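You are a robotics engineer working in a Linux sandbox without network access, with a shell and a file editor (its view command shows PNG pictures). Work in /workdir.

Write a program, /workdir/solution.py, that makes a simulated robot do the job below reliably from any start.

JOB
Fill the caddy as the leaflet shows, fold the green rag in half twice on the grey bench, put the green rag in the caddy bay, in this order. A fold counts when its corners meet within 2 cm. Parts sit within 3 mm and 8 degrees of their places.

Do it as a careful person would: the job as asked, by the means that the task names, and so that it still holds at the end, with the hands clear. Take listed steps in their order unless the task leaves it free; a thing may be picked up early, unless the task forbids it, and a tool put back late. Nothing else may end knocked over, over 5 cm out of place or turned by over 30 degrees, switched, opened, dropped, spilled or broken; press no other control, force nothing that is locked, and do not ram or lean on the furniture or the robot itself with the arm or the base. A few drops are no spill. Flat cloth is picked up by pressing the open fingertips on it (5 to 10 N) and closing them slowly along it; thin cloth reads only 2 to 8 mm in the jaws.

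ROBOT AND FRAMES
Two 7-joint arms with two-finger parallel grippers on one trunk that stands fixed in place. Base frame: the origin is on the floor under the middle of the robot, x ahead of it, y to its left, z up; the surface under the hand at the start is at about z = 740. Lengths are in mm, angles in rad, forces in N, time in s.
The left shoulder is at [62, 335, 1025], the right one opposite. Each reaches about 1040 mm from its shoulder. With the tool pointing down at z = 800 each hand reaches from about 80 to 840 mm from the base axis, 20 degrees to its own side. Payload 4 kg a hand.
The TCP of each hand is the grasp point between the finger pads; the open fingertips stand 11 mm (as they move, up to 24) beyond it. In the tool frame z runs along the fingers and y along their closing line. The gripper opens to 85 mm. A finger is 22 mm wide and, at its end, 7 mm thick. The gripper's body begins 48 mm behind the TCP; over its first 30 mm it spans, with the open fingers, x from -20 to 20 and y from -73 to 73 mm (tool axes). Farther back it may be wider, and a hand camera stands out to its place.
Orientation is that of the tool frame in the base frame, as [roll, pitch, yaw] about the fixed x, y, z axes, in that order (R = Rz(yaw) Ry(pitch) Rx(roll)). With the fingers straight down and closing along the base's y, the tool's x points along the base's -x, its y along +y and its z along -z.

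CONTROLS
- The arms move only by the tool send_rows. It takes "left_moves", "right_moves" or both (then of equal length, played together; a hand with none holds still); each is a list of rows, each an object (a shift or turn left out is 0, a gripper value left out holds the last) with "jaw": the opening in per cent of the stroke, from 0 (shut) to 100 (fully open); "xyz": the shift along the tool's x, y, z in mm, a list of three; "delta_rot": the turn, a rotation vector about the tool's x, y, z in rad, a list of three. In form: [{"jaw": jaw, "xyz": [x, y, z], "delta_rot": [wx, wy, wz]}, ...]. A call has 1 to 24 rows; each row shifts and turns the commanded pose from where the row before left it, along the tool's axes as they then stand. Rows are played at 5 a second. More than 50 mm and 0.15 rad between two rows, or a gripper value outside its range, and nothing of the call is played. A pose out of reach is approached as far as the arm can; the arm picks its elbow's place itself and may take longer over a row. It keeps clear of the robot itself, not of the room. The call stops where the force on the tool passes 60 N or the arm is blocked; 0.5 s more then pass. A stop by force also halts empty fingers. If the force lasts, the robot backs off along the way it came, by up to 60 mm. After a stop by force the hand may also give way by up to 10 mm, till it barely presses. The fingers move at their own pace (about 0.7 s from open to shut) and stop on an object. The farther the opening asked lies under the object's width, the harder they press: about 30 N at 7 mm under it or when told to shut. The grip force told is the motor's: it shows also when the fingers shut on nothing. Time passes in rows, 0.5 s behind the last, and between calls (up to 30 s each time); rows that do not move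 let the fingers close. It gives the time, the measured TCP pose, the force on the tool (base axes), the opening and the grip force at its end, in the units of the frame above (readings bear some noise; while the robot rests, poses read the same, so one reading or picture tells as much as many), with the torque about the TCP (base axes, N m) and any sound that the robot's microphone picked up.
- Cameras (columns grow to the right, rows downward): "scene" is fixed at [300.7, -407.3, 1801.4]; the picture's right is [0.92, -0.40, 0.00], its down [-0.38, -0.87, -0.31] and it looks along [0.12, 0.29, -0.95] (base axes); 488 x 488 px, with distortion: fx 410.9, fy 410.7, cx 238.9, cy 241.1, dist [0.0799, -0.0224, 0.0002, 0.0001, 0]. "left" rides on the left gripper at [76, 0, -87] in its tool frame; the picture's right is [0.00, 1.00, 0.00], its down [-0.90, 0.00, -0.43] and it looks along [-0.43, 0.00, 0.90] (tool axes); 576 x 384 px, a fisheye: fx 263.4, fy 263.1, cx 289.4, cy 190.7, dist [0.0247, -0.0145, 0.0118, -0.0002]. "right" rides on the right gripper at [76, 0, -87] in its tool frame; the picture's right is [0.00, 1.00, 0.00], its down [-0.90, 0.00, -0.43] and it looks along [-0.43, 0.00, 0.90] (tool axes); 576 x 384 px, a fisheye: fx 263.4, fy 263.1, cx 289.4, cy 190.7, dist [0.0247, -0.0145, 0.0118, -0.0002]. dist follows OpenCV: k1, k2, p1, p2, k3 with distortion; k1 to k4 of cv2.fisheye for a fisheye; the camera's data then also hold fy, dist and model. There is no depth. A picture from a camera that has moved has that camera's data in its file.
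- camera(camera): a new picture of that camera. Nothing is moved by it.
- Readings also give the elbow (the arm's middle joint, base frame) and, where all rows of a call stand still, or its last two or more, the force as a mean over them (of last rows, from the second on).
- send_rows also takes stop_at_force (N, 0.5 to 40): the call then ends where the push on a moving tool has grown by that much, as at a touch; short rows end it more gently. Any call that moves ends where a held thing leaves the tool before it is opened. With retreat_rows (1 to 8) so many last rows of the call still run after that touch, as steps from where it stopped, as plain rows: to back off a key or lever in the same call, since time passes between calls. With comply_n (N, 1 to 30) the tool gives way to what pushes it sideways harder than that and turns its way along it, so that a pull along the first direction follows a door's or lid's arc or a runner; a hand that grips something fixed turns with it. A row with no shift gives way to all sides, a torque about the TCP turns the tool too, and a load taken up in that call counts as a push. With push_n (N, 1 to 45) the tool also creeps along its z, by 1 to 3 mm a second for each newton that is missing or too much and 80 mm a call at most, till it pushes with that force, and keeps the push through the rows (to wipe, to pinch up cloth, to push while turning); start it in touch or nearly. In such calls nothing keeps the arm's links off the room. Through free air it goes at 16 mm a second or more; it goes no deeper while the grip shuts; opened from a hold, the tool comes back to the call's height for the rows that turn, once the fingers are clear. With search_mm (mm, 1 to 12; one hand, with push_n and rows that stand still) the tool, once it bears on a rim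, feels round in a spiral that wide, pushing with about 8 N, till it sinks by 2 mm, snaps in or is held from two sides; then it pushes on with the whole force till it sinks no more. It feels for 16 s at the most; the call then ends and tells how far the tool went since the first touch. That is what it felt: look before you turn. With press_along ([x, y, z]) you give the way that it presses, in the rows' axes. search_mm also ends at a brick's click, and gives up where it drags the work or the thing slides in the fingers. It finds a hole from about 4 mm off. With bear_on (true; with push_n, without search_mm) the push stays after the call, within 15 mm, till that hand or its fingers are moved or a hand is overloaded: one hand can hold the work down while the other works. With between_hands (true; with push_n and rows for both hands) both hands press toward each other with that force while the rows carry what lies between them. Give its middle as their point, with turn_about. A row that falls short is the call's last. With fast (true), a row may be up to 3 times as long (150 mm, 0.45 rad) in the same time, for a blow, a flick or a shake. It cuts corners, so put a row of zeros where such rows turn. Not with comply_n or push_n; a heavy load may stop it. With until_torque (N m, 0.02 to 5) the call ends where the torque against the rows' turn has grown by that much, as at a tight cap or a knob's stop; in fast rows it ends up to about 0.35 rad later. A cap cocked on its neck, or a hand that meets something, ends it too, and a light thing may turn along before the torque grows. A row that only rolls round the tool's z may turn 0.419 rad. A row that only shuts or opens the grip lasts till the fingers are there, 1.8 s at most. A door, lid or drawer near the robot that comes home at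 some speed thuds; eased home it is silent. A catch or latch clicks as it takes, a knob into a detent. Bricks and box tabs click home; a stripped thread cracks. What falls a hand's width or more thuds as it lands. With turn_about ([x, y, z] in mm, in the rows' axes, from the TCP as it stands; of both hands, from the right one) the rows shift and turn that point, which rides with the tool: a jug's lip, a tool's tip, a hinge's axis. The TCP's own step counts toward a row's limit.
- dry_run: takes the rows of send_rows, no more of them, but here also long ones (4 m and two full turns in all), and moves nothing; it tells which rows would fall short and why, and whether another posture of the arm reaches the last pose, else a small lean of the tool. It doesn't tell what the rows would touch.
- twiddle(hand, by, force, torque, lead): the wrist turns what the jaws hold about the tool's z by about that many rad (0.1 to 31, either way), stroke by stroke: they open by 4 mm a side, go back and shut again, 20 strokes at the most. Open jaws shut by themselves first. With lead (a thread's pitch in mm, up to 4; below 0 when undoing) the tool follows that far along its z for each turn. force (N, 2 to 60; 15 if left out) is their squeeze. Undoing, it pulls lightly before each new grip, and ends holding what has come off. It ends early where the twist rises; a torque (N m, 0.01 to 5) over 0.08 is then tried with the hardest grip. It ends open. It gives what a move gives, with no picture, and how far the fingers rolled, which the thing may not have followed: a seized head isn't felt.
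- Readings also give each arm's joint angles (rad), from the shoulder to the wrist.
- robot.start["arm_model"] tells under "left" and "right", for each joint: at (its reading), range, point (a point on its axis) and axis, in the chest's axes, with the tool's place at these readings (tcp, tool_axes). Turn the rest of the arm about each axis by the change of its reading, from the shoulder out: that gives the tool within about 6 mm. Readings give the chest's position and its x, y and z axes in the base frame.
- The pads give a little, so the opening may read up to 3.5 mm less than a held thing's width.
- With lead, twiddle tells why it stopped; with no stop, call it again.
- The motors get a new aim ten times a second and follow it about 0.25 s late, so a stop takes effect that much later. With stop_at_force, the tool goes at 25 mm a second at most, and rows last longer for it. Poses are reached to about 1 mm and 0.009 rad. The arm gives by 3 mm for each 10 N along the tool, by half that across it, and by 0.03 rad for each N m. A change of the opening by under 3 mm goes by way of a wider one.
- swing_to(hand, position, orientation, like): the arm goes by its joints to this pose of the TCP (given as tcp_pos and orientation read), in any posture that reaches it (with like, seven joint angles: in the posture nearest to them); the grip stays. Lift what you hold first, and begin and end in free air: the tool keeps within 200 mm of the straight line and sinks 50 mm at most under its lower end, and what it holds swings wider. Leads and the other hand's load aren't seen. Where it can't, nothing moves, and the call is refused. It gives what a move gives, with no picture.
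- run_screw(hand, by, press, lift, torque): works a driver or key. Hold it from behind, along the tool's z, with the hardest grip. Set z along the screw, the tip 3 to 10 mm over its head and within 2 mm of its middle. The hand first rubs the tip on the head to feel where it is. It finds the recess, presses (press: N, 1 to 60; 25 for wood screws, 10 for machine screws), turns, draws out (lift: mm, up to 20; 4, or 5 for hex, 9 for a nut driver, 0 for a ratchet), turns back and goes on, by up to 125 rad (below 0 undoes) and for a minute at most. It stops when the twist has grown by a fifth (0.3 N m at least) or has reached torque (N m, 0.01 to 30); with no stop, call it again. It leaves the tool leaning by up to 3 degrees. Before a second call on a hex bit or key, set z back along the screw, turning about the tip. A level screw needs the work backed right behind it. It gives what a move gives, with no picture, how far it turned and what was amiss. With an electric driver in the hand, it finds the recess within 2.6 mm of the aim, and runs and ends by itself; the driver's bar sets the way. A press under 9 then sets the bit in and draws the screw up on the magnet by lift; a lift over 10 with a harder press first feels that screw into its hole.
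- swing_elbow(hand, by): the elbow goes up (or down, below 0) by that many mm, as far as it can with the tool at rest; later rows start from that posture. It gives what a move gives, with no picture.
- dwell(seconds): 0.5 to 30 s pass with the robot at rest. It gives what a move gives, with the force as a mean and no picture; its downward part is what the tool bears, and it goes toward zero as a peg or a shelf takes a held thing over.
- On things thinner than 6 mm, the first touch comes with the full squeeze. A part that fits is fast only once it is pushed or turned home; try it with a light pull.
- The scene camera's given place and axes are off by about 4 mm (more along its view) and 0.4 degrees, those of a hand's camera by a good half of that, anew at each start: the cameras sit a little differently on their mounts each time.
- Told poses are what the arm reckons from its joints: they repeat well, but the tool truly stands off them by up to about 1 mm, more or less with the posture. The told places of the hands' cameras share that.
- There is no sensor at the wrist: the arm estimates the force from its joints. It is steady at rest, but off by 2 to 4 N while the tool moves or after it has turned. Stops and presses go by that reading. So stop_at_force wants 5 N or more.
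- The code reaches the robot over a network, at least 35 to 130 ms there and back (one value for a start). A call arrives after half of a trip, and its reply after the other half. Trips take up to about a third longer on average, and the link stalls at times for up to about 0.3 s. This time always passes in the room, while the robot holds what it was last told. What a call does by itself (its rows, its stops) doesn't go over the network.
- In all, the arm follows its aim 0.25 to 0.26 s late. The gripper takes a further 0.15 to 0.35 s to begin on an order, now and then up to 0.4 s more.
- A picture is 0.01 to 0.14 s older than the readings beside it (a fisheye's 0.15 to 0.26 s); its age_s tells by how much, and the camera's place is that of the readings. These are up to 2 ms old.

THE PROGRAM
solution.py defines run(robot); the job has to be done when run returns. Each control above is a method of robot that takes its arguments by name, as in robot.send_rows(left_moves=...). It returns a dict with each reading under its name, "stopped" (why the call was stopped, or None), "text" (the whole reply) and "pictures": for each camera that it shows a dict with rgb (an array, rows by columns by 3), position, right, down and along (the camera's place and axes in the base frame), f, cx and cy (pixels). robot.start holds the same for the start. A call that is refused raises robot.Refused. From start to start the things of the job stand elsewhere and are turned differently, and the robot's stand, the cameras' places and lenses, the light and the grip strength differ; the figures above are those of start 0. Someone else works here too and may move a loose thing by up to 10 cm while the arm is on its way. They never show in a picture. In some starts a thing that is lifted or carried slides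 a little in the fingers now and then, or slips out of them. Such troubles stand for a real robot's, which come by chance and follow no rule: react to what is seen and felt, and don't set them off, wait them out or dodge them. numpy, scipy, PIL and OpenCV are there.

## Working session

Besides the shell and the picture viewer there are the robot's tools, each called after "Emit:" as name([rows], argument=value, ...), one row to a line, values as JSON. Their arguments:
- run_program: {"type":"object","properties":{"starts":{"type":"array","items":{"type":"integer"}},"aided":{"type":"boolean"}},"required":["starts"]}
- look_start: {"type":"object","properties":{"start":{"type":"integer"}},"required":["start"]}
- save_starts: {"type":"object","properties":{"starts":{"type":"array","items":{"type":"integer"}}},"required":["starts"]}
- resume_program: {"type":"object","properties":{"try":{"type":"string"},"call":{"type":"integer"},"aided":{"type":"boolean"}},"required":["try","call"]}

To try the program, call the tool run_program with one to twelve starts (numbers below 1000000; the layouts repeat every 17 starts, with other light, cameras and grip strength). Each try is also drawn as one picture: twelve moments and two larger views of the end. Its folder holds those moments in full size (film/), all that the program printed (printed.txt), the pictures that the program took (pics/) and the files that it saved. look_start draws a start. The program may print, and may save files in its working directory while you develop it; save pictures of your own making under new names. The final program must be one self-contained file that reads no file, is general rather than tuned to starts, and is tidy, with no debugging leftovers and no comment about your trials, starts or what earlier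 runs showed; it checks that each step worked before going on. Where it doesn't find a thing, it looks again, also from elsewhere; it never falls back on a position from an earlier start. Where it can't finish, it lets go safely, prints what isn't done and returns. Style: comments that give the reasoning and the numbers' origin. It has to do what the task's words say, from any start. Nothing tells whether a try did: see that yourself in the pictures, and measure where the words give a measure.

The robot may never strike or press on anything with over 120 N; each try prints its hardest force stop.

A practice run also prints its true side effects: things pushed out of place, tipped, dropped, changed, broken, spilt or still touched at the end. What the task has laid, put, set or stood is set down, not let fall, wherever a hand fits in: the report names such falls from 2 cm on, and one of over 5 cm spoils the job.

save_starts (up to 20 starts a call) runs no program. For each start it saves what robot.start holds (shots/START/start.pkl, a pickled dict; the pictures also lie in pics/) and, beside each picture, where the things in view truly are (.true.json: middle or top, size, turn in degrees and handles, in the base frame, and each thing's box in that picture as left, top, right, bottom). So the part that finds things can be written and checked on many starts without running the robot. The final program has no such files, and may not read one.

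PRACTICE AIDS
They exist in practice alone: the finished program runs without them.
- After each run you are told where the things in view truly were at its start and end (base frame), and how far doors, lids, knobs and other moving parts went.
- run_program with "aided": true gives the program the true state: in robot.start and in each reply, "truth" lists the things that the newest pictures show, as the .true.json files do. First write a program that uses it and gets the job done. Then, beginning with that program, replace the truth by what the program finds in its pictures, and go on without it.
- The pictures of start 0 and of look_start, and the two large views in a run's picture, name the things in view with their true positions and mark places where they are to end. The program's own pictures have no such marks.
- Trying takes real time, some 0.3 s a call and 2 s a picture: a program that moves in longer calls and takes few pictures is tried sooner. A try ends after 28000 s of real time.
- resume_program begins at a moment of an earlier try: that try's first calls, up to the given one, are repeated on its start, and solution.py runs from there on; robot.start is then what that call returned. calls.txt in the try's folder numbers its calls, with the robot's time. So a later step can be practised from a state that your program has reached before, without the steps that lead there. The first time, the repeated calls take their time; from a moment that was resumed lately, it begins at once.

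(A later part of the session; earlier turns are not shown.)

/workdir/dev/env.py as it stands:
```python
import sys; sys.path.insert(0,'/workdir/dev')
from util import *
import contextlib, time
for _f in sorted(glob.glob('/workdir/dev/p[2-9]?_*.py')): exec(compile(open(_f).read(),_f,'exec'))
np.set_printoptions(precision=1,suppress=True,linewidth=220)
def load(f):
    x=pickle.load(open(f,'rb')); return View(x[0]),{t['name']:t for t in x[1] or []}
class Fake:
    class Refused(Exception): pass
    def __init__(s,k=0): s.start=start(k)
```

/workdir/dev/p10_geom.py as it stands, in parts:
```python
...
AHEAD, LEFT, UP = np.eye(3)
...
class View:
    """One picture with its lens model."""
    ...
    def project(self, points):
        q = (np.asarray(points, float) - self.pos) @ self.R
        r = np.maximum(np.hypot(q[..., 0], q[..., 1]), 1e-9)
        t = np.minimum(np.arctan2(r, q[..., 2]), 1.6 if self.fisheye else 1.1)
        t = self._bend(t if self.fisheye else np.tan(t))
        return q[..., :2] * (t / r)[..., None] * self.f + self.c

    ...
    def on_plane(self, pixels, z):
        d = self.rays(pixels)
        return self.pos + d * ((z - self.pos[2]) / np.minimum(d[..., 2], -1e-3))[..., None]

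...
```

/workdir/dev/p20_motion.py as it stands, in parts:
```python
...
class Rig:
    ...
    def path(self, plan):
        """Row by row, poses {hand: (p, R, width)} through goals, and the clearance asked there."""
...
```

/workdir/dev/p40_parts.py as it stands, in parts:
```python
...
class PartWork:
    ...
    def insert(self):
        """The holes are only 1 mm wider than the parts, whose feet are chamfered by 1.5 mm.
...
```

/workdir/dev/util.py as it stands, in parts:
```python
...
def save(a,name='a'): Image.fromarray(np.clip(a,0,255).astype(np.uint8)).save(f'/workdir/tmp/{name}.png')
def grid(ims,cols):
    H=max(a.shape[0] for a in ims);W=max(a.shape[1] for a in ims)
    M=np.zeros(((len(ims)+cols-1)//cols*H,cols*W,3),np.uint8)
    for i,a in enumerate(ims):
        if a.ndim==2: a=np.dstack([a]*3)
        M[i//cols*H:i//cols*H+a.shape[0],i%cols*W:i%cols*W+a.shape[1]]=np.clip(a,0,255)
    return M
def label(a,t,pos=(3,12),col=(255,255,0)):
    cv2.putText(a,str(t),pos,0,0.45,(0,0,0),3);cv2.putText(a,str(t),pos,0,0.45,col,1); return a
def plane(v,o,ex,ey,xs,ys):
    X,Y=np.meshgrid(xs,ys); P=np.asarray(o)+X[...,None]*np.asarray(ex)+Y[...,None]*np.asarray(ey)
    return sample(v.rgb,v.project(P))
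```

```bash
cd /workdir/dev; cat p30_sight.py p35_things.py; diff <(sed -n 1,205p p50_rag.py) <(sed -n 1,205p old/p50_rag_v4.py)
```

```text
# ------------------------------------------------------ finding rigid things

# Each paint's tone (see View.tone) and how far light and shade spread it.
PAINTS = {
    "white": ([0.04, -0.03, 0.42], [0.06, 0.07, 0.22]),
    "label": ([0.07, -0.06, 0.15], [0.07, 0.08, 0.24]),
    "grey": ([0.0, -0.01, -0.45], [0.035, 0.055, 0.22]),
    "brown": ([0.26, -0.18, -0.82], [0.08, 0.1, 0.2]),
    "orange": ([0.5, -0.44, -0.38], [0.11, 0.17, 0.25]),
    "yellow": ([0.22, -0.74, -0.48], [0.07, 0.21, 0.3]),
    "black": ([0.045, -0.03, -0.78], [0.05, 0.1, 0.25]),
    "red": ([0.7, -0.29, -0.6], [0.15, 0.12, 0.25]),
    "bristle": ([0.27, -0.38, -0.55], [0.07, 0.11, 0.22]),
    "hollow": ([0.05, -0.09, -0.62], [0.04, 0.1, 0.28]),
    "wood": ([0.15, -0.22, 0.08], [0.04, 0.07, 0.2]),
    "print": ([0.2, -0.41, -0.46], [0.05, 0.09, 0.2]),
    "bore": ([0.19, -0.32, -0.85], [0.05, 0.13, 0.3]),
}
PAINT = {name: i for i, name in enumerate(PAINTS)}


def unlikeness(view):
    """For each paint, how many spreads each pixel is from it; NaN where nothing shows."""
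    maps = np.array([np.linalg.norm((view.tone - np.float32(tone)) / np.float32(spread), axis=2)
                     for tone, spread in PAINTS.values()])
    maps[:, view.clear == 0] = np.nan
    maps[:, [0, -1]] = maps[:, :, [0, -1]] = np.nan
    return maps


def marks(points, tangents, inward, paint):
    """Rows that describe edge points: place, the edge's way, the way into the paint, the paint."""
    rows = np.empty((len(points), 10))
    rows[:, :3], rows[:, 3:6], rows[:, 6:9], rows[:, 9] = points, tangents, inward, paint
    return rows


def spokes(angles):
    return np.column_stack([np.cos(angles), np.sin(angles), 0 * angles])


class Flat:
    """A shape whose edges show alike from all sides: rims and straight borders."""

    def __init__(self):
        self.rows = []

    def border(self, a, b, inward, paint, step=14):
        way = np.subtract(b, a)
        self.rows.append(marks(np.linspace(a, b, int(norm(way) / step) + 2), way, inward, PAINT[paint]))

    def bore(self, middle, radius):
        u = spokes(np.linspace(0, 2 * np.pi, int(radius) + 6, endpoint=False))
        self.rows.append(marks(middle + radius * u, np.cross(UP, u), -u, PAINT["bore"]))

    def edges(self, eye):
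        return np.vstack(self.rows)


class Lathe:
    """A round shape, given from its foot up as (height, radius, paint of the face before)."""

    def __init__(self, *profile):
        self.profile = profile
        self.corners = np.array([(0, 0)] + [(r, h) for h, r, _ in profile], float)
        self.paints = [PAINT.get(paint) for _, _, paint in profile]
        self.radius, self.height = self.corners.max(0)

    def sunk(self):
        """What shows of the shape in a hole: those are 18 mm deep, and a little wider than it."""
        return Lathe((0, self.radius, None), (16, self.corners[2, 0], None), *self.profile[2:])

    def edges(self, eye):
        """The circles between two paints and the outline, as far as they show from an eye."""
        faces = np.diff(self.corners, axis=0)
        pixel = norm(eye - UP * self.height / 2) / 263  # in mm; 263 is the lens's focal length
        rows = [np.empty((0, 10))]
        for k, (r, h) in enumerate(self.corners[1:-1]):
            convex = faces[k, 0] * faces[k + 1, 1] > faces[k, 1] * faces[k + 1, 0]
            count = int(np.clip(1.5 * r / pixel, 8, 28))
            u = spokes(angle_of(eye) + np.linspace(0, 2 * np.pi, count, endpoint=False))
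            points = r * u + h * UP
            sight = (eye - points) / np.linalg.norm(eye - points, axis=1)[:, None]
            shown = [(dh * (sight * u).sum(1) - dr * sight[:, 2]) / pixel for dr, dh in faces[k:k + 2]]
            for own, other in ((0, 1), (1, 0)):
                paint, (dr, dh) = self.paints[k + own], faces[k + own] * (own - other)
                edge = np.where(shown[other] > 0, paint != self.paints[k + other], convex) & (shown[own] > 2)
                if paint is not None:
                    rows.append(marks(points, u[:, [1, 0, 2]] * [-1, 1, 0], dr * u + dh * UP, paint)[edge])
        for (r, h), (dr, dh), paint in zip(self.corners, faces, self.paints):
            grazing = (r + dr / max(dh, 1e-6) * (eye[2] - h)) / max(norm(eye[:2]), 1e-6)
            count = int(min(dh * norm(unit(eye)[:2]) / pixel / 3, 12))
            if paint is not None and abs(grazing) < 1 and count > 0:
                t = (np.arange(count)[:, None] + 0.5) / count
                for u in (heading(angle_of(eye) + way * np.arccos(grazing)) for way in (1, -1)):
                    rows.append(marks((r + t * dr) * u + (h + t * dh) * UP, dr * u + dh * UP, -u, paint))
        return np.vstack(rows)


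def trace(view, shape, R, t):
    """A shape's edge points in its own frame, a pixel's step inwards from each, and the paints."""
    points, tangents, inward, paints = np.split(shape.edges((view.pos - t) @ R), [3, 6, 9], axis=1)
    rays = t + points @ R.T - view.pos
    across = np.cross(tangents @ R.T, rays)
    across *= np.sign((across * (inward @ R.T)).sum(1, keepdims=True))
    size = np.linalg.norm(rays, axis=1) / np.maximum(np.linalg.norm(across, axis=1), 1e-9) / view.f[0]
    return points, across * size[:, None], paints[:, 0].astype(int)


def contrast(view, points, steps, paints):
    """From 0 to 1, how clearly each paint ends at its point; NaN where that does not show."""
    def at(places):
        pixels = np.clip(view.project(places) + 0.5, 0, [view.w - 1, view.h - 1]).astype(int)
        return unlikeness(view)[paints, pixels[..., 1], pixels[..., 0]]

    inner, outer = at(points + steps), at(points - steps)
    return np.clip((outer - inner) / 1.2, 0, 1) * np.clip(3.5 - inner, 0, 1)


def evidence(views, shape, R, places, slack=1.6):
    """From 0 to 1, how well a shape shows at each place, give or take `slack` pixels.

    Every paint has to show, which tells like shapes apart. What is hidden
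    counts as weak evidence, so that a sliver in view proves nothing.
    """
    places = np.reshape(places, (-1, 3))
    sums = np.zeros((2, len(PAINTS), len(places)))
    for view in views:
        points, steps, paints = trace(view, shape, R, places.mean(0))
        values = contrast(view, places[:, None] + points @ R.T, slack * steps, paints)
        for paint in set(paints):
            own = values[:, paints == paint]
            sums[:, paint] += np.nansum(own, axis=1), np.where(np.isnan(own), 0.12, 1).sum(1)
    weights = np.sqrt(sums[1]) + 1e-9
    return np.exp((weights * np.log((sums[0] + 0.3) / (sums[1] + 3))).sum(0) / weights.sum(0))


def sharpness(view, shape, poses, across):
    """For each pose, how sharply the picture changes at a round shape's circles, whatever the colours.

    In the gripper's shadow the paints are not to be trusted. Edges that face `across` are left out.
    """
    R, t = poses[len(poses) // 2]
    points, steps, _ = trace(view, shape, R, t)
    shown = sample(view.clear, view.project(t + points @ R.T)) > 0.99
    keep = shown & (np.abs(steps @ across) < 0.6 * np.linalg.norm(steps, axis=1))
    circle = np.round(3 * points[keep, 2] + np.hypot(*points[keep, :2].T))
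    places = np.array([t + points[keep] @ R.T for R, t in poses])
    inner, outer = (sample(view.smooth, view.project(places + way * steps[keep])) for way in (1, -1))
    jump = np.linalg.norm(inner - outer, axis=-1) / ((inner + outer).mean(-1) / 2 + 25)
    return sum(np.log(0.1 + jump[:, circle == k].mean(1)) for k in set(circle))


def sightings(view, shape, R, t, reach):
    """The edges found within `reach` pixels of a shape's own.

    Gives the shape's points and, in the camera's axes, the planes that they lie in.
    """
    points, steps, paints = trace(view, shape, R, t)
    shifts = np.arange(-reach - 1, reach + 1.1, 0.25)
    lines = (t + points @ R.T)[:, None] + shifts[:, None] * steps[:, None]
    profile = sample(view.smooth, view.project(lines))
    jump = np.linalg.norm(profile[:, 8:] - profile[:, :-8], axis=2)
    right = contrast(view, lines[:, 4:-4], 1.6 * steps[:, None], paints[:, None]) > 0.25
    peak = right[:, 1:-1] & (jump[:, 1:-1] >= np.maximum(jump[:, 2:], jump[:, :-2]))
    best = np.argmax(jump[:, 1:-1] * peak * (1 - 0.5 * (shifts[5:-5] / reach) ** 2), axis=1)
    rays = lines[np.arange(len(best)), best + 5] - view.pos
    planes = steps - rays * ((steps * rays).sum(1) / (rays * rays).sum(1))[:, None]
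    planes /= np.linalg.norm(planes, axis=1)[:, None]
    return points[peak.any(1)], planes[peak.any(1)] @ view.R


def fit(views, shape, pose, spread, reaches=(4, 2.5, 2)):
    """The numbers x for which `pose(x)`, axes and place, lays a shape onto its edges.

    They start at zero and are expected within `spread`. `pose` may also remount the views.
    """
    def misses(x):
        R, t = pose(x)
        rays = [(t + points @ R.T - view.pos) @ view.R for view, (points, _) in zip(views, found)]
        return np.concatenate([263 * (ray * planes).sum(1) / np.linalg.norm(ray, axis=1)
                               for ray, (_, planes) in zip(rays, found)] + [x / spread])

    x = np.zeros(len(spread))
    for reach in reaches:
        found = [sightings(view, shape, *pose(x), reach) for view in views]
        x = least_squares(misses, x, loss="cauchy", f_scale=reach / 3, x_scale=spread, max_nfev=20).x
    pose(x)
    return x


def lattice(middle, reach, step):
    """Places on a level grid round a middle."""
    x, y = (np.arange(-(r // step), r // step + 1) * step for r in np.broadcast_to(reach, 2))
    return middle + np.array([(a, b, 0.0) for a in x for b in y])


def search(views, shape, turns, places, slack=1.6):
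    """The best of all turns at all places, as (evidence, axes, place)."""
    scores = np.array([evidence(views, shape, R, places, slack) for R in turns])
    i, j = np.unravel_index(np.argmax(scores), scores.shape)
    return float(scores[i, j]), turns[i], places[j]


def settle(views, shape, R, t):
    """Fit a thing that rests on the bench; gives (evidence, axes, place)."""
    def pose(x):
        return turn(UP * x[2]) @ R, t + [x[0], x[1], 0]

    R, t = pose(fit(views, shape, pose, np.array([10, 10, 0.1])))
    return float(evidence(views, shape, R, t)[0]), R, t


def hunt(views, shape, middle, reach, yaws):
    """Find a large thing that rests on the bench, first roughly and then finely."""
    places = lattice(at_height(middle, BENCH), reach, 12)
    rough = [search(views, shape, [turn(UP * yaw)], places, 4.5) for yaw in yaws]
    fine = [search(views, shape, [turn(UP * a) @ R for a in np.linspace(-0.06, 0.06, 7)],
                   lattice(t, 12, 3), 2)
            for _, R, t in sorted(rough, key=lambda find: -find[0])[:4]]
    return settle(views, shape, *max(fine, key=lambda find: find[0])[1:])


def bench_edge(view, start, way, along):
    """How far from `start` the bench ends: the first step in brightness that runs all `along`."""
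    steps = np.arange(450.0)
    pixels = view.project(start + steps[:, None, None] * way + np.linspace(0, 1, 60)[:, None] * along)
    light = sample(view.smooth, pixels).mean(2) + 20
    seen = sample(view.clear, pixels) > 0.99
    jump = (light[6:] - light[:-6]) * seen[6:] * seen[:-6]
    low, high = np.percentile(jump / light[3:-3], [30, 70], axis=1)
    found = np.maximum(low, -high) > 0.05  # the bench's own stains stay under 0.02
    if not found.any():
        raise Trouble("the bench's edge is not in view")
    first = np.argmax(found)
    return first + 3 + np.argmax(np.abs(np.median(jump[first:first + 10], axis=1)))


# ------------------------------------------------------------- the things

class Caddy:
    """The caddy: x runs from the deck with the holes to the bay. Sizes are from close pictures."""

    DECK, FLOOR, RIM = 24.0, 6.0, 34.0
    HOLES = {"grey bottle": (-136, 66, 12.8), "brown bottle": (-136, 0, 12.8),
             "orange bottle": (-136, -66, 12.8), "brush": (-56, -4, 4.55),
             "cup": (-78, 48, 22.3), "jar": (-78, -48, 18.3)}

    def __init__(self, R, t):
        self.R, self.t = R, t

    @classmethod
    def shape(cls, filled=()):
        shape = Flat()
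        for name, (x, y, radius) in cls.HOLES.items():
            if name not in filled:
                shape.bore(np.array([x, y, cls.DECK]), radius)
        shape.border([-165, -98, cls.DECK], [-165, 98, cls.DECK], AHEAD, "wood")
        shape.border([165, -98, cls.RIM], [165, 98, cls.RIM], -AHEAD, "wood", 28)
        for y in (-105, 105):
            shape.border([-158, y, cls.DECK], [-50, y, cls.DECK], -y * LEFT, "wood")
            shape.border([-25, y, cls.RIM], [158, y, cls.RIM], -y * LEFT, "wood", 28)
        return shape

    def point(self, x, y, z=0.0):
        return self.t + self.R @ [x, y, z]

    def hole(self, name):
        """The middle of a hole's mouth."""
        return self.point(*self.HOLES[name][:2], self.DECK)

    def seat(self, name):
        """Where a part's foot stands in its hole."""
        return self.point(*self.HOLES[name][:2], self.FLOOR)

    yaw = property(lambda self: angle_of(self.R[:, 0]))
    bay = property(lambda self: self.point(62, 0, self.FLOOR))
    left = property(lambda self: self.t[1] + np.abs(self.R[1]) @ [165, 105, 0])

    def solids(self):
        def box(x, y, *size):
            return Box(self.point(x, y), size, self.R)

        return {"deck": [box(-103, 0, 124, 210, self.DECK)], "bay": [box(62, 0, 206, 210, self.FLOOR)],
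                "caddy's wall": [box(x, 0, 7, 210, self.RIM) for x in (-37.5, 161.5)]
                + [box(62, y, 206, 7, self.RIM) for y in (-101.5, 101.5)]}


# The leaflet is an A3 sheet that leans back; its frame lies at the middle of its foot.
LEAFLET_UP = unit([134, 0, 265])


def leaflet_shape():
    """The sheet's borders and those of the two brown drawings at its foot."""
    def spot(right, up):
        return up * LEAFLET_UP - right * LEFT

    shape = Flat()
    for paint, corners in (("white", [(-210, 100), (-210, 0), (210, 0), (210, 100)]),
                           ("print", [(20, 110), (20, 15), (182, 15), (182, 110)]),
                           ("print", [(-190, 85), (-160, 17), (-12, 57)])):
        for a, b in zip(corners, corners[1:]):
            shape.border(spot(*a), spot(*b), spot(a[1] - b[1], b[0] - a[0]), paint, 22)
    return shape


def board_shape():
    shape = Flat()
    corners = np.array([[-95, -65, 8], [95, -65, 8], [95, 65, 8], [-95, 65, 8]])
    for a, b in zip(corners, np.roll(corners, -1, axis=0)):
        shape.border(a, b, np.cross(UP, b - a), "wood")
    return shape


def bottle(paint):
    return Lathe((0, 11, paint), (1.5, 12.5, paint), (21.7, 12.5, paint), (32, 12.5, "label"),
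                 (47, 12.5, paint), (52, 8, paint), (65, 8, "white"), (65, 4, "white"), (78, 3, "white"),
                 (78, 0, "white"))


# In the leaflet's order: step 2 is the bottles, step 3 the rest.
SHAPES = {
    "grey bottle": bottle("grey"),
    "brown bottle": bottle("brown"),
    "orange bottle": bottle("orange"),
    "brush": Lathe((0, 3.5, "red"), (1.5, 4.4, "red"), (99.5, 4.4, "red"), (120, 4.2, None),
                   (128, 4.8, "bristle"), (135, 3.5, "bristle"), (141, 0.8, "bristle"), (141, 0, "bristle")),
    "cup": Lathe((0, 20, "white"), (2, 22, "white"), (56, 22, "white"), (56, 18.7, "white"),
                 (56, 0, "hollow")),
    "jar": Lathe((0, 16.5, "yellow"), (1.5, 18, "yellow"), (32, 18, "yellow"), (32, 17.6, "yellow"),
                 (41.5, 17.6, "black"), (41.5, 0, "black")),
}


def axes_along(axis):
    """The smallest turn that takes the upright to an axis."""
    return turn(unit(np.cross(UP, axis)) * np.arccos(np.clip(axis[2], -1, 1)))


class Part:
    """One of the things that go into the caddy, and where it was last seen."""

    BOARD = 8.0  # some stand on the bottle board, which is so thick
    SEEN, SURE = 0.33, 0.45  # evidence; chance likenesses on the bench stay under 0.3

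    def __init__(self, name):
        self.name, self.shape = name, SHAPES[name]
        self.seen, self.foot, self.axis = 0.0, None, UP

    middle = property(lambda self: self.foot + self.axis * self.shape.height / 2)
    tilt = property(lambda self: float(np.arccos(np.clip(self.axis[2], -1, 1))))

    def solids(self):
        corners = self.shape.corners
        return [Rod(self.foot + h0 * self.axis, self.axis, h1 - h0, max(r0, r1))
                for (r0, h0), (r1, h1) in zip(corners, corners[1:]) if h1 > h0]

    def leads(self, views, allowed):
        """Lines of sight to patches of the part's paints, with each paint's height on the part."""
        heights = (self.shape.corners[1:, 1] + self.shape.corners[:-1, 1]) / 2
        for view, paint in itertools.product(views, set(self.shape.paints) - {None, PAINT["grey"], PAINT["label"]}):
            height = np.median(heights[np.equal(self.shape.paints, paint)])
            like = np.exp(-np.nan_to_num(unlikeness(view)[paint], nan=9) ** 2 / 3)
            size = 263 * min(self.shape.radius, 10) / (view.pos[2] - BENCH) / 2
            patch = cv2.GaussianBlur(like, (0, 0), size) - cv2.GaussianBlur(like, (0, 0), 5 * size)
            rows, columns = np.nonzero((patch == ndimage.maximum_filter(patch, 15)) & (patch > 0.08))
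            pixels = np.column_stack([columns, rows])[np.argsort(-patch[rows, columns])]
            for pixel in pixels[allowed(view.on_plane(pixels, BENCH + height))][:6]:
                yield view, pixel, height

    def outline(self, axis):
        """What shows of the loose part: the brush is upright only in a socket."""
        return self.shape.sunk() if self.name == "brush" and axis[2] > 0.9 else self.shape

    def refine(self, views, foot, R, spread, reaches=(5, 3.5, 2.5, 2), shape=None):
        """Fit the part near a pose; gives (evidence, foot, axis).

        `spread` is how far its middle may be off along the axes R, and turned about the first two.
        """
        half, shape = self.shape.height / 2, shape or self.outline(R[:, 2])

        def pose(x):
            axes = R @ turn([x[3], x[4], 0])
            return axes, foot + R @ (x[:3] + half * UP) - half * axes[:, 2]

        axes, place = pose(fit(views, shape, pose, np.array(spread), reaches))
        return float(evidence(views, shape, axes, place)[0]), place, axes[:, 2]

    def best_fit(self, views, allowed, axes, ground):
        """The best fit of the part along any of these axes, on a ground of about that height."""
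        finds, tried = [], []
        for (view, pixel, height), axis in itertools.product(self.leads(views, allowed), axes):
            rest = ground + self.shape.radius * norm(axis[:2])
            foot = view.on_plane(pixel, rest + height * axis[2]) - height * axis
            if all(norm(foot - p) > 9 or axis is not u for p, u in tried):
                tried.append((foot, axis))
                finds.append(search(views, self.outline(axis), [axes_along(axis)], lattice(foot, 18, 3), 2))
        fits = [self.refine(views, t, R, [6, 6, 6, 0.15, 0.15])
                for _, R, t in sorted(finds, key=lambda find: -find[0])[:4]]
        return max([(0.0, None, UP)] + [f for f in fits if allowed(f[1])], key=lambda f: f[0])

    def find(self, views, allowed, caddy):
        """Look for the part standing, lying, and at last at any slant on the caddy."""
        def on_caddy(points):
            return allowed(points) & (np.abs((points - caddy.t) @ caddy.R)[..., :2] < [170, 110]).all(-1)

        lying = list(spokes(np.arange(14) * np.pi / 7))
        slanted = [unit(way + UP) for way in lying[::2]]
        best = (0.0, None, UP)
        if self.foot is not None and allowed(self.foot):
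            best = self.refine(views, self.foot, axes_along(self.axis), [6, 6, 6, 0.15, 0.15])
        for where, axes, ground in ((allowed, [UP], 4), (allowed, lying, 4),
                                    (on_caddy, [UP] + slanted + lying, Caddy.DECK)):
            # A lying jar or cup can pass for a slanted one, so only an upright find ends it early.
            if best[0] < self.SURE or (axes is lying and best[2][2] < 0.994):
                best = max(best, self.best_fit(views, where, axes, BENCH + ground), key=lambda f: f[0])
        self.seen, self.foot, self.axis = best
        if self.foot is not None and self.tilt < 0.11 and self.foot[2] < BENCH + 2 * self.BOARD:
            level = BENCH + self.BOARD * (self.foot[2] > BENCH + self.BOARD / 2)
            self.foot, self.axis = at_height(self.middle, level), UP
```

```bash
cd /workdir; cat tmp/rb.py; python3 tmp/rb.py 051 | cut -c1-900; sed -n 300,326p dev/old/p50_rag_v4.py
```

```text
import sys,glob,re
for d in sorted(glob.glob(f'/workdir/runs/{sys.argv[1]}_start*'),key=lambda s:int(s.split('start')[1])):
    out=[]
    for l in open(d+'/out.txt'):
        l=l.rstrip(); m=re.match(r'\[(\d+) v(\d+) t=(\d+)\] (.*)',l)
        if not m: out.append('{'+l.strip()[:90]+'}'); continue
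        n,v,t,s=m.groups()
        if s.startswith('layout'): continue
        if s.startswith('pinch'): s=re.sub(r' w| c',' ',s[6:]).replace('6.5 ','').replace('L ','L').replace('R ','R'); out.append(s+';')
        elif s.startswith('laid'): p=s.split(); out.append(f'{p[0]} {p[2]} {p[4]} |')
        elif s.startswith(('held','off','QUARTER','STOWED')) and len(sys.argv)<3: out.append(s.split()[0]+' '+re.search(r'max (\d+)',s)[1]+(' '+s[s.index('centre'):s.index(' None')] if 'centre' in s else ''))
        else: out.append(f'<{t}s v{v} {s[:110]}>'.replace(', ',','))
    print(d.split('/')[-1],' '.join(out))
051_start0 <22s v1 OPEN> L2.9 2@36; R2.9 0@51; laid 348 0.42 | L2.1 1@13; laid 201 0.66 | L2.5 2@25 R2.5 3@27; laid 253 0.75 | L2.5 1@29 R2.5 0@26; laid 241 0.82 | <200s v6 FOLD1 line at [142.1,142.3] z [9,4,1,1]> L2.5 1@57 R2.5 0@64; laid 236 0.49 | <253s v7 TROUBLE the first fold came out 297 by 150 mm> {rag: the first fold came out 297 by 150 mm} <264s v8 OPEN> L2.1 0@29; R0.0 1@45; 8.0 R2.5 1@45; laid 367 0.44 | L2.5 0@28; laid 224 0.72 | <372s v10 TIME>
051_start1 <21s v1 OPEN> L4.4 3@20; L10.0 0@34; R2.8 2@38; laid 307 0.47 | L2.4 3@17; laid 227 0.49 | <161s v5 OPEN> L2.8 0@44; R3.6 2@39; laid 348 0.35 | L6.0 3@25; 5.0 L2.8 1@30; laid 199 0.66 | L2.8 0@27 R2.4 3@28; laid 244 0.76 | <311s v8 TIME>
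051_start3 <24s v1 OPEN> L4.4 3@19; L1.6 0@23; R2.4 2@32; laid 406 0.38 | L3.2 1@11; laid 211 0.31 | <174s v5 OPEN> L2.4 0@41; R2.4 2@39; laid 318 0.37 | L4.0 1@26; 5.0 L2.8 3@35; laid 228 0.29 | <293s v8 OPEN> L3.2 2@47; R2.4 0@50; laid 346 0.34 | L4.8 3@21; 5.0 L6.8 3@36; laid 229 0.3 | <404s v10 TIME>
051_start5 <24s v1 OPEN> L4.4 3@28; L4.1 1@23; R2.0 2@32; laid 310 0.43 | L2.4 2@28; laid 225 0.74 | L2.4 1@27 R2.4 0@29; laid 243 0.81 | L2.4 2@24 R2.4 3@27; laid 259 0.8 | L2.4 1@24 R2.4 0@28; laid 259 0.7 | <264s v8 OPEN> L4.1 2@12; L3.1 0@16; R2.7 2@43; laid 301 0.36 | L3.1 1@29; laid 199 0.29 | <405s v11 TIME>
051_start6 <22s v1 OPEN> L3.1 3@22; R2.4 1@43; laid 244 0.43 | L2.4 1@18; laid 198 0.74 | L2.4 2@23 R2.4 3@26; laid 264 0.73 | L2.4 1@23 R2.4 0@23; laid 259 0.77 | L2.4 2@24 R2.4 3@27; laid 256 0.73 | <251s v7 OPEN> L2.4 0@42; R2.9 2@42; laid 335 0.42 | L3.6 1@15; 5.0 L3.6 1@28; laid 207 0.35 | <369s v9 TIME>
051_start7 <21s v1 OPEN> L3.2 3@67; R2.7 1@47; laid 206 0.38 | {rag: the way is blocked by the other arm} <91s v4 OPEN> L3.2 3@27; R11.6 0@51; laid 204 0.44 | L1.9 1@18; laid 219 0.56 | L2.4 2@28 R2.4 3@14; laid 252 0.73 | L2.7 1@32 R2.4 0@28; laid 239 0.8 | <282s v9 FOLD1 line at [127.4,144.4] z [1,3,1,1]> L2.4 1@58 R2.4 0@64; laid 237 0.46 | <329s v10 HALF top-bottom [[-15,6],[-6,8]] z [1,-15,-9,1] [286.1 144.    0.9]> held 33 off 14 QUARTER 14 <370s v12 TROUBLE the hand does not fit into the bay> {rag: the hand does not fit into the bay} <378s v12 TIME>
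051_start8 <21s v1 OPEN> L3.1 3@37; R0.0 1@48; 8.0 R2.1 1@30; laid 261 0.38 | {rag: the way is blocked by the other arm} <112s v4 OPEN> {!54 STOP stopped in row 2 (left hand): the held thing left the tool; the commanded pose is} {rag: stopped in row 2 (left hand): the held thing left the tool; the commanded pose is now} <140s v5 OPEN> L0.7 1@82; 8.0 L2.8 1@68; R3.1 2@42; laid 229 0.23 | {rag: the way is blocked by the other arm} <226s v8 OPEN> L8.4 1@57; L3.1 3@39; R6.3 1@46; laid 223 0.16 | {rag: the way is blocked by the other arm} <330s v11 TIME>
051_start10 <19s v1 OPEN> L2.9 3@20; R4.0 1@82; laid 220 0.24 | {rag: the way is blocked by the other arm} <100s v4 OPEN> L2.5 1@28; R2.9 2@41; laid 370 0.38 | L2.5 3@23; laid 220 0.75 | L2.5 0@27 R2.5 3@20; laid 252 0.79 | <248s v8 FOLD1 line at [141.7,142.5] z [8,5,5,3]> L2.5 0@63 R2.5 3@57; laid 241 0.48 | <293s v9 HALF top-bottom [[-9,-5],[-7,-6]] z [-13,-1,8,1] [295.4 143.    0.9]> held 10 off 12 QUARTER 12 held 11 off 11 STOWED 11 centre [6.2 2.9 4. ] <356s v12 END max 11 x [-4,5,4,-4] y [-2,2,4,-4] z [8,9,10,20]>
051_start11 <24s v1 OPEN> L0.8 3@29; 8.0 L4.1 3@24; L2.4 1@40; R2.0 3@47; laid 310 0.42 | L2.4 2@25; laid 217 0.63 | L2.4 1@22 R2.0 0@28; laid 244 0.67 | L2.4 2@21 R2.4 3@37; laid 255 0.77 | L2.4 1@21 R2.4 0@31; laid 257 0.79 | <299s v8 FOLD1 line at [144.3,145.2] z [11,3,1,8]> L2.4 1@57 R2.0 0@65; laid 228 0.46 | <345s v9 HALF top-bottom [[0,4],[-19,2]] z [1,-15,-13,14] [291.4 151.7   0.9]> held 19 off 18 QUARTER 18 <384s v11 TROUBLE the hand does not fit into the bay> {rag: the hand does not fit into the bay} <391s v11 TIME>
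051_start12 <22s v1 OPEN> L2.5 3@24; R3.5 1@41; laid 286 0.37 | {rag: the way is blocked by the other arm} <102s v4 OPEN> L2.5 3@42; R2.0 1@46; laid 356 0.44 | L2.5 0@28; laid 238 0.77 | L2.5 3@32 R2.5 2@23; laid 252 0.81 | L2.5 0@30 R2.5 1@23; laid 260 0.81 | <295s v9 FOLD1 line at [145.6,147.9] z [9,6,1,1]> L2.5 0@59 R2.5 1@61; laid 241 0.44 | <336s v10 HALF top-bottom [[-11,0],[-8,5]] z [-11,1,2,-1] [289.8 143.6   0.9]> held 13 off 16 QUARTER 16 <374s v12 TROUBLE the hand does not fit into the bay> {rag: the hand does not fit into the bay} <382s v12 TIME>
051_start13 <21s v1 OPEN> L2.8 3@23; {rag: the right hand cannot reach [498. 317. 765.]} <68s v3 OPEN> L2.1 1@39; R2.3 3@40; laid 341 0.58 | L2.1 0@25; laid 249 0.6 | L2.3 1@26 R6.4 2@24; <204s v6 OPEN> L2.3 0@5; {rag: the way is blocked by the other arm} L2.3 1@27 R6.4 2@23; <246s v7 OPEN> L2.3 0@1; {rag: the way is blocked by the other arm} L2.3 1@26 R6.0 2@23; <287s v8 OPEN> L2.1 1@40; {rag: the way is blocked by the other arm} <302s v8 TIME>
051_start14 <19s v1 OPEN> L2.8 3@29; R2.0 1@43; laid 300 0.54 | L2.0 0@23; laid 233 0.54 | <116s v4 OPEN> L2.0 3@39; R2.0 1@36; laid 375 0.41 | L2.4 0@24; laid 226 0.79 | L2.4 3@23 R2.4 2@24; laid 265 0.81 | <253s v8 FOLD1 line at [144.2,144.5] z [1,3,4,3]> L2.4 3@59 R2.4 2@58; laid 248 0.48 | <291s v9 HALF top-bottom [[-4,-2],[-41,5]] z [10,4,1,-3] [304.8 145.4   0.9]> held 50 off 17 QUARTER 17 held 57 {!155 ["left hand out of reach, : row 3 (row 3: the arm would meet the robot's body; short } <346s v11 TROUBLE a move fell short> {rag: a move fell short} <349s v11 TIME>
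        for hand, hold in holds.items():
            for retry in range(2):
                if hand.width < self.HELD:
                    pushes[hand] += 1.5
                elif aside and hand.width > self.MANY and not retry:
                    hold, pushes[hand] = hold.moved(aside[hand]), push - 1.5
                else:
                    break
                hand.grip(Hold.WIDTH)
                self.pinch([hold], pushes[hand])
        if min(hand.width for hand in holds) < self.HELD:
            raise Trouble("the fingers missed the cloth")

    def rise(self, hands, by, speed=150):
        self.rig.go({hand: [hand.shifted(by * UP, speed)] for hand in hands}, touching=["bench"])

    def let_go(self, *hands, sweep=None):
        """Open and rise; a sweep first tips the standing crease over."""
        self.rig.send({hand: [{"jaw": 30 if sweep is not None else 45}] for hand in hands})
        shift = 2 * UP + (0 if sweep is None else 40 * sweep)
        self.rig.go({hand: [hand.shifted(shift, 80), hand.shifted(shift + 70 * UP)] for hand in hands},
                    touching=["bench"])

    def slip_off(self, hand, width=13):
        """Open, the lower finger staying where it is, and draw a slanted hand back from under the cloth."""
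        up = hand.R[:, 1] * np.sign(hand.R[2, 1]) * (width - 13) / 2
        hand.go(Goal(hand.p + up / 2, jaw=width / 2), Goal(hand.p + up, jaw=width), touching=["bench", "bay"])
```

```bash
cd /workdir; cat tmp/seq.py; cat tmp/bay.py; cat dev/fake.py; grep -H "HALF\|QUARTER\|END\|came out" runs/04[4-9]_*/out.txt runs/05*/out.txt | cut -c1-170 | sed 's/runs\///; s/\/out.txt//'
```

```text
import sys; sys.path.insert(0,'/workdir/dev')
from env import *
# seq.py cols size run[:k,k] ... rectified views (fixed scale) with true corners
cols,size=int(sys.argv[1]),int(sys.argv[2]); ims=[]
for a in sys.argv[3:]:
    run,_,ks=a.partition(':'); fs=sorted(glob.glob(f'/workdir/runs/{run}/v*.pkl'))
    for f in ([fs[int(k)-(int(k)>0)] for k in ks.split(',')] if ks else fs):
        pic,tr,rd=pickle.load(open(f,'rb')); v=View(pic,rd['mount']); t={x['name']:x for x in tr}.get('green rag')
        if not t: continue
        c=np.array(t['centre']); c[2]=745; r=215; st=np.linspace(-r,r,size)
        im=plane(v,c,-LEFT,-AHEAD,st,st).copy()
        for i,p in enumerate(t['own_corners']):
            q=v.on_plane(v.project(np.array(p)),c[2])-c; cv2.circle(im,(int((r-q[1])/r*size/2),int((r-q[0])/r*size/2)),3,[(255,0,0),(0,0,255),(255,0,255),(0,0,0)][i],-1)
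        ims.append(label(im,run[:3]+run[9:]+' '+os.path.basename(f)[2:4]))
save(grid(ims,min(len(ims),cols)))
import sys; sys.path.insert(0,'/workdir/dev')
from env import *
import env
exec(open('/workdir/dev/t_site.py').read())
env.BROLL=0.3
for k in range(17):
    rig=Rig(Fake(k)); site=true_site(rig,k); w=RagWork(rig,site); out=[]
    for h,g in ((rig.right,rig.right.tip_at(np.array([w.near+60,-520,1050]),0.6)),(rig.left,rig.left.tip_at(np.array([site.front+130,site.left+5,1040]),0.0))):
        q=h.posture(g.p,g.R); rig.readings.update({h.name+'_tcp_pos':g.p,h.name+'_orientation':Rotation.from_matrix(g.R).as_euler('xyz'),h.name+'_joint angles':q,h.name+'_elbow':h.arm.forward(q)[2][3],h.name+'_gripper_width':4})
    way,g=w.bay_goals(128); x=g[-1]
    try: rig.rows({rig.left:[Goal(at_height(g[0].p,1060),g[0].R)]+g},['bay']); ok='ok'
    except Blocked as e: ok=e
    print(k,site.caddy.bay[:2].astype(int),round(angle_of(way),2),round(wrap(split_pose(x.R)[1]-angle_of(way)),1),round(float(x.R[:,2]@-way),2),round(np.arccos(-x.R[2,2]),2),[round(np.arccos(-y.R[2,2]),2) for y in g[:3]],ok)
import sys,os,pickle,glob,numpy as np
sys.path.insert(0,'/workdir/dev'); import util
from scipy.spatial.transform import Rotation
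class FakeRobot:
    """kinematics only; pictures come from a list of saved files"""
    class Refused(Exception): pass
    def __init__(s,ns,k,pics):
        s.ns=ns; s.start=util.start(k); s.truth=[t for t in pickle.load(open('/workdir/tmp/lay.pkl','rb'))[k].values()]; s.start['truth']=s.truth
        s.r={k:v for k,v in s.start.items() if k not in('pictures','arm_model')}; s.pics=list(pics); s.rig=ns['Rig'](s); s.held=2.6
    def out(s,**k): return {**s.r,'stopped':None,'text':'','pictures':{},**k}
    def dwell(s,seconds): s.r['clock']+=seconds; return s.out()
    def swing_to(s,hand,position,orientation,like): s.r[hand+'_joint angles']=like; return s.out()
    def swing_elbow(s,hand,by): return s.out()
    def camera(s,camera):
        x=pickle.load(open(s.pics.pop(0) if len(s.pics)>1 else s.pics[0],'rb')); 
        if isinstance(x,tuple): s.r['truth']=x[1]+[t for t in s.truth if t['name'] not in [a['name'] for a in x[1]]]
        return s.out(pictures={camera:x[0] if isinstance(x,tuple) else x})
    def send_rows(s,stop_at_force=None,fast=False,**a):
        for h in s.rig.hands:
            rows=a.get(h.name+'_moves') or []; n=h.name; assert len(rows)<=24
            if stop_at_force: rows=rows[:2]
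            p=np.array(s.r[n+'_tcp_pos']); R=Rotation.from_euler('xyz',s.r[n+'_orientation']).as_matrix(); q=np.array(s.r[n+'_joint angles'])
            for row in rows:
                d=np.array(row.get('xyz',[0,0,0.])); w=np.array(row.get('delta_rot',[0,0,0.])); assert np.linalg.norm(d)<=50*(1+2*fast) and np.linalg.norm(w)<=.15*(1+2*fast),row
                p=p+R@d; R=R@Rotation.from_rotvec(w).as_matrix()
                if 'jaw' in row: assert 0<=row['jaw']<=100; s.r[n+'_gripper_width']=max(row['jaw']*.85,s.held)
            if rows:
                q2=h.posture(p,R); q=q if q2 is None else q2
                s.r.update({n+'_tcp_pos':p.tolist(),n+'_orientation':Rotation.from_matrix(R).as_euler('xyz').tolist(),n+'_joint angles':q.tolist(),n+'_elbow':h.arm.forward(q)[2][3].tolist()})
        s.r['clock']+=.2*max(len(a.get(k) or []) for k in('left_moves','right_moves'))+.5
        return s.out(stopped='as was asked' if stop_at_force else None)
def go(k,pics):
    os.makedirs('/workdir/tmp/fk',exist_ok=True); os.chdir('/workdir/tmp/fk'); ns={}
    exec(compile(open('/workdir/solution.py').read(),'/workdir/solution.py','exec'),ns)
    ns['run'](FakeRobot(ns,k,[glob.glob('/workdir/runs/'+p+'*')[0] for p in pics])); print(open('out.txt').read())
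if __name__=='__main__': go(int(sys.argv[1]),sys.argv[2:])
044_start15:[3 v1 t=257] HALF top-bottom [[4, -4], [3, -5]] z [1, 8, -9, -8] [298.  145.6   0.9]
044_start15:[18 v3 t=289] QUARTER [155.  146.1   0.9] moved-fixed [-14, 14, -13] max 28 x [-4, -10, -1, 14] y [10, 5, -4, -10] z [-9, -10, 2, 5]
044_start15:[33 v4 t=327] END max 186 x [0, 0, 10, -11] y [53, -133, 44, 37] z [7, 22, 14, 11]
045_start15:[3 v1 t=257] HALF top-bottom [[4, -4], [3, -5]] z [1, 8, -9, -8] [297.9 145.7   0.9]
045_start15:[18 v3 t=290] QUARTER [161.7 147.4   0.9] moved-fixed [6, 10, -10] max 19 x [8, -3, -7, 1] y [9, 1, -3, -6] z [-6, -8, 3, 3]
045_start15:[33 v4 t=329] END max 23 x [-13, -1, 9, 4] y [9, -9, 3, -3] z [20, 27, 15, 16]
046_start15:[3 v1 t=257] HALF top-bottom [[4, -4], [3, -5]] z [1, 8, -9, -8] [297.9 145.6   0.9]
046_start15:[15 v3 t=281] QUARTER [151.7 144.1   0.9] moved-fixed [-1, -10, -6] max 17 x [1, -2, -2, 3] y [-6, -3, -1, 11] z [1, 3, 8, 8]
047_start15:[3 v1 t=257] HALF top-bottom [[4, -4], [3, -5]] z [1, 8, -9, -8] [298.  145.7   0.9]
047_start15:[35 v2 t=305] HALF top-bottom [[4, -4], [3, -5]] z [1, 8, -9, -8] [298.1 145.8   0.9]
047_start15:[38 v3 t=307] HALF top-bottom [[4, -4], [3, -5]] z [1, 8, -9, -8] [298.3 145.7   0.9]
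047_start15:[50 v5 t=331] QUARTER [151.5 147.6   0.9] moved-fixed [0, -6, -6] max 12 x [1, -1, -3, 2] y [-4, -2, -3, 8] z [1, 3, 7, 8]
047_start15:[70 v6 t=358] QUARTER [150.4 147.7   0.9] moved-fixed [4, -6, -4] max 14 x [3, 1, -1, -3] y [-4, -2, -3, 9] z [1, 3, 7, 6]
048_start15:[3 v1 t=257] HALF top-bottom [[4, -4], [3, -5]] z [1, 8, -9, -8] [297.9 145.6   0.9]
048_start15:[67 v2 t=347] HALF top-bottom [[2, -4], [4, -2]] z [1, 7, -20, -20] [287.1 146.9   0.9]
048_start15:[70 v3 t=349] HALF top-bottom [[2, -4], [4, -2]] z [1, 7, -20, -20] [286.6 146.8   0.9]
048_start15:[82 v5 t=377] QUARTER [158.1 149.    0.9] moved-fixed [8, 17, -2] max 24 x [5, 4, -3, -5] y [8, 9, -14, -3] z [1, 2, 2, 4]
048_start15:[116 v6 t=419] QUARTER [158.3 149.3   0.9] moved-fixed [8, 17, -1] max 24 x [5, 4, -3, -5] y [8, 9, -14, -3] z [1, 2, 2, 3]
049_start15:[3 v1 t=257] HALF top-bottom [[4, -4], [3, -5]] z [1, 8, -9, -8] [297.9 145.6   0.9]
049_start15:[16 v3 t=281] QUARTER [150.5 149.8   0.9] moved-fixed [0, -4, -6] max 11 x [1, -1, -3, 2] y [-3, -1, -3, 7] z [1, 3, 7, 8]
049_start15:[31 v4 t=320] END max 15 x [-2, -2, -6, 10] y [4, -4, -1, 1] z [7, 8, 13, 13]
050_start3:[165 v11 t=412] HALF top-bottom [[-9, 0], [-3, 0]] z [3, 1, -12, 13] [299.9 142.7   0.9]
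050_start3:[178 v13 t=438] QUARTER [147.5 145.4   0.9] moved-fixed [-6, -9, -10] max 14 x [-7, 0, 3, 3] y [-5, -4, 5, 4] z [2, 1, 19, 4]
050_start3:[192 v14 t=471] END max 26 x [-6, -1, 10, -4] y [-1, -11, 13, -1] z [7, 7, 18, 9]
051_start0:[106 v7 t=253] TROUBLE the first fold came out 297 by 150 mm
051_start0:rag: the first fold came out 297 by 150 mm
051_start10:[122 v9 t=293] HALF top-bottom [[-9, -5], [-7, -6]] z [-13, -1, 8, 1] [295.4 143.    0.9]
051_start10:[135 v11 t=318] QUARTER [154.8 146.2   0.9] moved-fixed [2, 6, -8] max 12 x [-1, -1, -2, 5] y [-4, -2, 1, 6] z [15, 3, 1, 1]
051_start10:[150 v12 t=356] END max 11 x [-4, 5, 4, -4] y [-2, 2, 4, -4] z [8, 9, 10, 20]
051_start11:[143 v9 t=345] HALF top-bottom [[0, 4], [-19, 2]] z [1, -15, -13, 14] [291.4 151.7   0.9]
051_start11:[156 v11 t=371] QUARTER [153.8 151.9   0.9] moved-fixed [-4, -3, -4] max 18 x [-1, 11, -7, -2] y [-2, 3, 0, -1] z [1, 8, 6, 4]
051_start12:[139 v10 t=336] HALF top-bottom [[-11, 0], [-8, 5]] z [-11, 1, 2, -1] [289.8 143.6   0.9]
051_start12:[152 v12 t=362] QUARTER [155.1 143.8   0.9] moved-fixed [2, 10, -2] max 16 x [0, 6, -4, -2] y [-1, 5, 4, -9] z [5, 1, 2, 3]
051_start14:[131 v9 t=291] HALF top-bottom [[-4, -2], [-41, 5]] z [10, 4, 1, -3] [304.8 145.4   0.9]
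051_start14:[144 v11 t=317] QUARTER [154.  152.    0.9] moved-fixed [-4, 14, -13] max 17 x [-2, -4, 0, 6] y [-6, 6, 8, -8] z [2, 2, 1, 27]
051_start7:[141 v10 t=329] HALF top-bottom [[-15, 6], [-6, 8]] z [1, -15, -9, 1] [286.1 144.    0.9]
051_start7:[154 v12 t=355] QUARTER [151.  145.6   0.9] moved-fixed [7, -7, -14] max 14 x [8, 0, -6, 0] y [-4, 8, -2, -4] z [1, 24, 5, 1]
052_start1:[134 v9 t=319] HALF top-bottom [[-25, 12], [-10, 5]] z [-9, 9, 1, -7] [297.9 141.6   0.9]
052_start1:[146 v11 t=342] QUARTER [159.2 145.3   0.9] moved-fixed [0, 24, -2] max 39 x [0, -12, 12, 0] y [-20, 17, 6, -4] z [5, 2, 1, 3]
052_start1:[159 v12 t=374] END max 206 x [-72, -56, 72, 57] y [16, -114, 48, 51] z [1, 26, 7, 7]
052_start5:[136 v9 t=309] HALF top-bottom [[-8, -1], [-14, 8]] z [-9, 1, 1, -7] [297.8 142.2   0.9]
052_start5:[148 v11 t=333] QUARTER [152.  148.6   0.9] moved-fixed [-2, 11, -2] max 19 x [-8, -4, 2, 10] y [-9, 6, 5, -2] z [1, 2, 1, 5]
052_start5:[160 v12 t=364] END max 13 x [-2, -5, 8, -1] y [7, 0, -1, -5] z [7, 7, 7, 11]
```

```bash
cd /workdir; export OMP_NUM_THREADS=1; cat > tmp/seq2.py <<'E'
import sys; sys.path.insert(0,'/workdir/dev')
from env import *
# seq2.py cols size r run:k,k ... rectified views (radius r) with true corners
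cols,size,r=int(sys.argv[1]),int(sys.argv[2]),int(sys.argv[3]); ims=[]
for a in sys.argv[4:]:
    run,_,ks=a.partition(':'); fs=sorted(glob.glob(f'/workdir/runs/{run}/v*.pkl'))
    for f in ([fs[int(k)-(int(k)>0)] for k in ks.split(',')] if ks else fs):
        pic,tr,rd=pickle.load(open(f,'rb')); v=View(pic,rd['mount']); t={x['name']:x for x in tr}.get('green rag')
        if not t: continue
        c=np.array(t['centre']); c[2]=748; st=np.linspace(-r,r,size)
        im=plane(v,c,-LEFT,-AHEAD,st,st).copy()
        for i,p in enumerate(t['own_corners']):
            q=v.on_plane(v.project(np.array(p)),c[2])-c; cv2.circle(im,(int((r-q[1])/r*size/2),int((r-q[0])/r*size/2)),2,[(255,0,0),(0,0,255),(255,0,255),(0,0,0)][i],-1)
        ims.append(label(im,run[:3]+run[9:]+' '+os.path.basename(f)[2:4]))
save(grid(ims,min(len(ims),cols)))
E
python3 tmp/seq2.py 4 330 110 044_start15:3 045_start15:3,4 048_start15:5 050_start3:13,14 051_start10:11,12 051_start14:11 052_start1:11 052_start5:11,12
```

```text
(no output)
```

View /workdir/tmp/a.png

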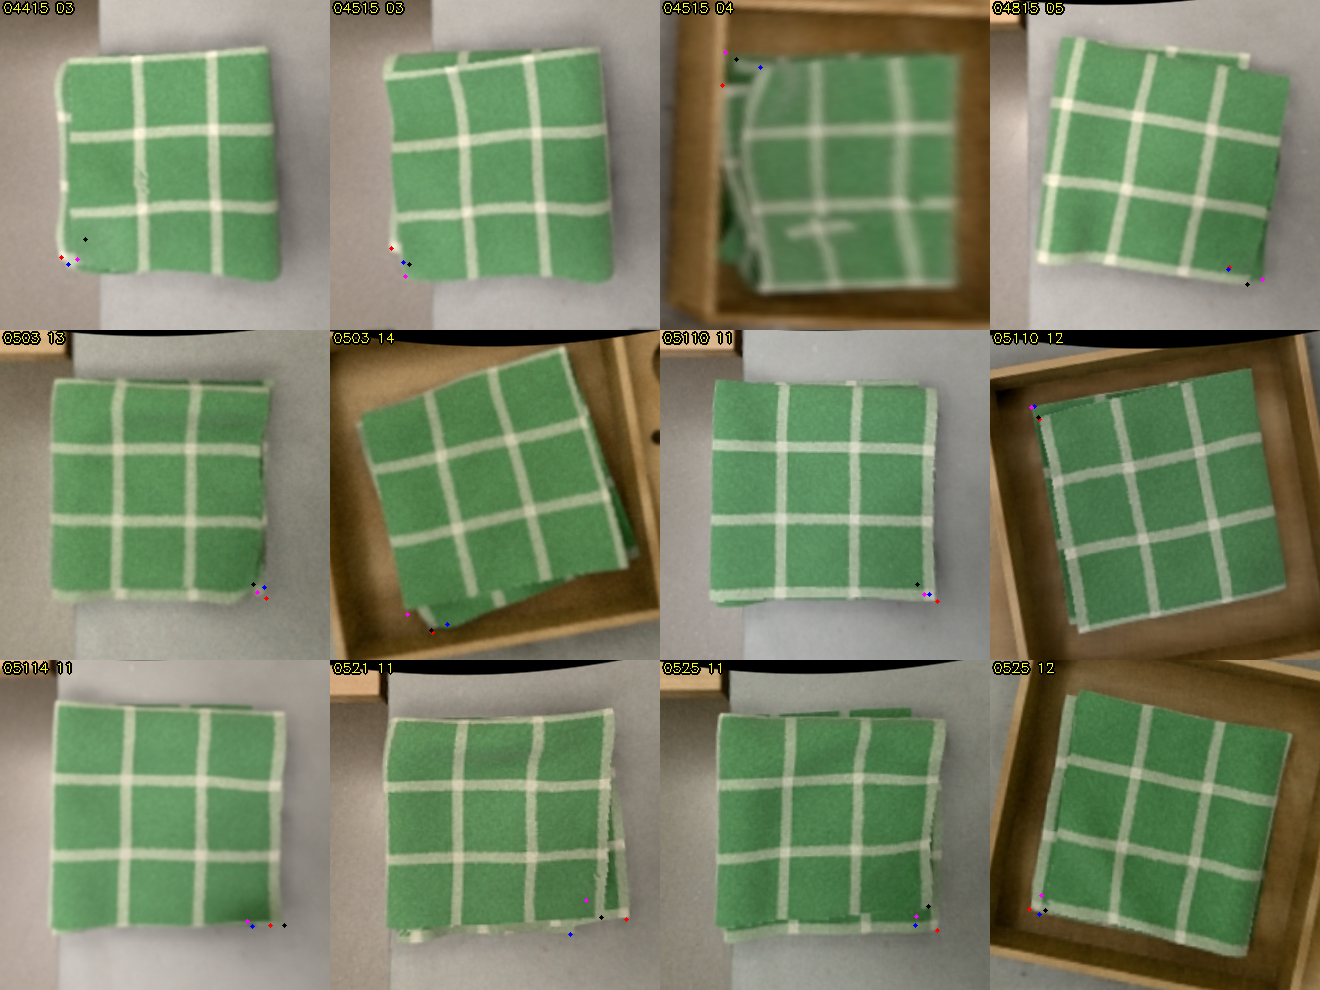

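```bash
cd /workdir; export OMP_NUM_THREADS=1; ls runs/051_start{0,3,5,6,14}/v*.pkl | sed 's/runs\/051_//' | tr '\n' ' '; python3 tmp/seq2.py 6 230 230 051_start0:2,3,4,9,10 051_start3:3,4,6,7,9,10 051_start5:3,4,10,11 051_start6:2,3,8,9 051_start14:2,3,5,6 051_start10:5
```

```text
start0/v001_9l.pkl start0/v002_21r.pkl start0/v003_37l.pkl start0/v004_54l.pkl start0/v005_71l.pkl start0/v006_88l.pkl start0/v007_106l.pkl start0/v008_112l.pkl start0/v009_125r.pkl start0/v010_147l.pkl start14/v001_8l.pkl start14/v002_19r.pkl start14/v003_35l.pkl start14/v004_52l.pkl start14/v005_64r.pkl start14/v006_80l.pkl start14/v007_97l.pkl start14/v008_114l.pkl start14/v009_131l.pkl start14/v010_137l.pkl start14/v011_144l.pkl start3/v001_10l.pkl start3/v002_23l.pkl start3/v003_35r.pkl start3/v004_51l.pkl start3/v005_68l.pkl start3/v006_80r.pkl start3/v007_96l.pkl start3/v008_119l.pkl start3/v009_131r.pkl start3/v010_147l.pkl start5/v001_10l.pkl start5/v002_23l.pkl start5/v003_35r.pkl start5/v004_51l.pkl start5/v005_69l.pkl start5/v006_86l.pkl start5/v007_103l.pkl start5/v008_120l.pkl start5/v009_134l.pkl start5/v010_146r.pkl start5/v011_162l.pkl start6/v001_9l.pkl start6/v002_21r.pkl start6/v003_37l.pkl start6/v004_54l.pkl start6/v005_71l.pkl start6/v006_88l.pkl start6/v007_105l.pkl start6/v008_118r.pkl start6/v009_134l.pkl 
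```

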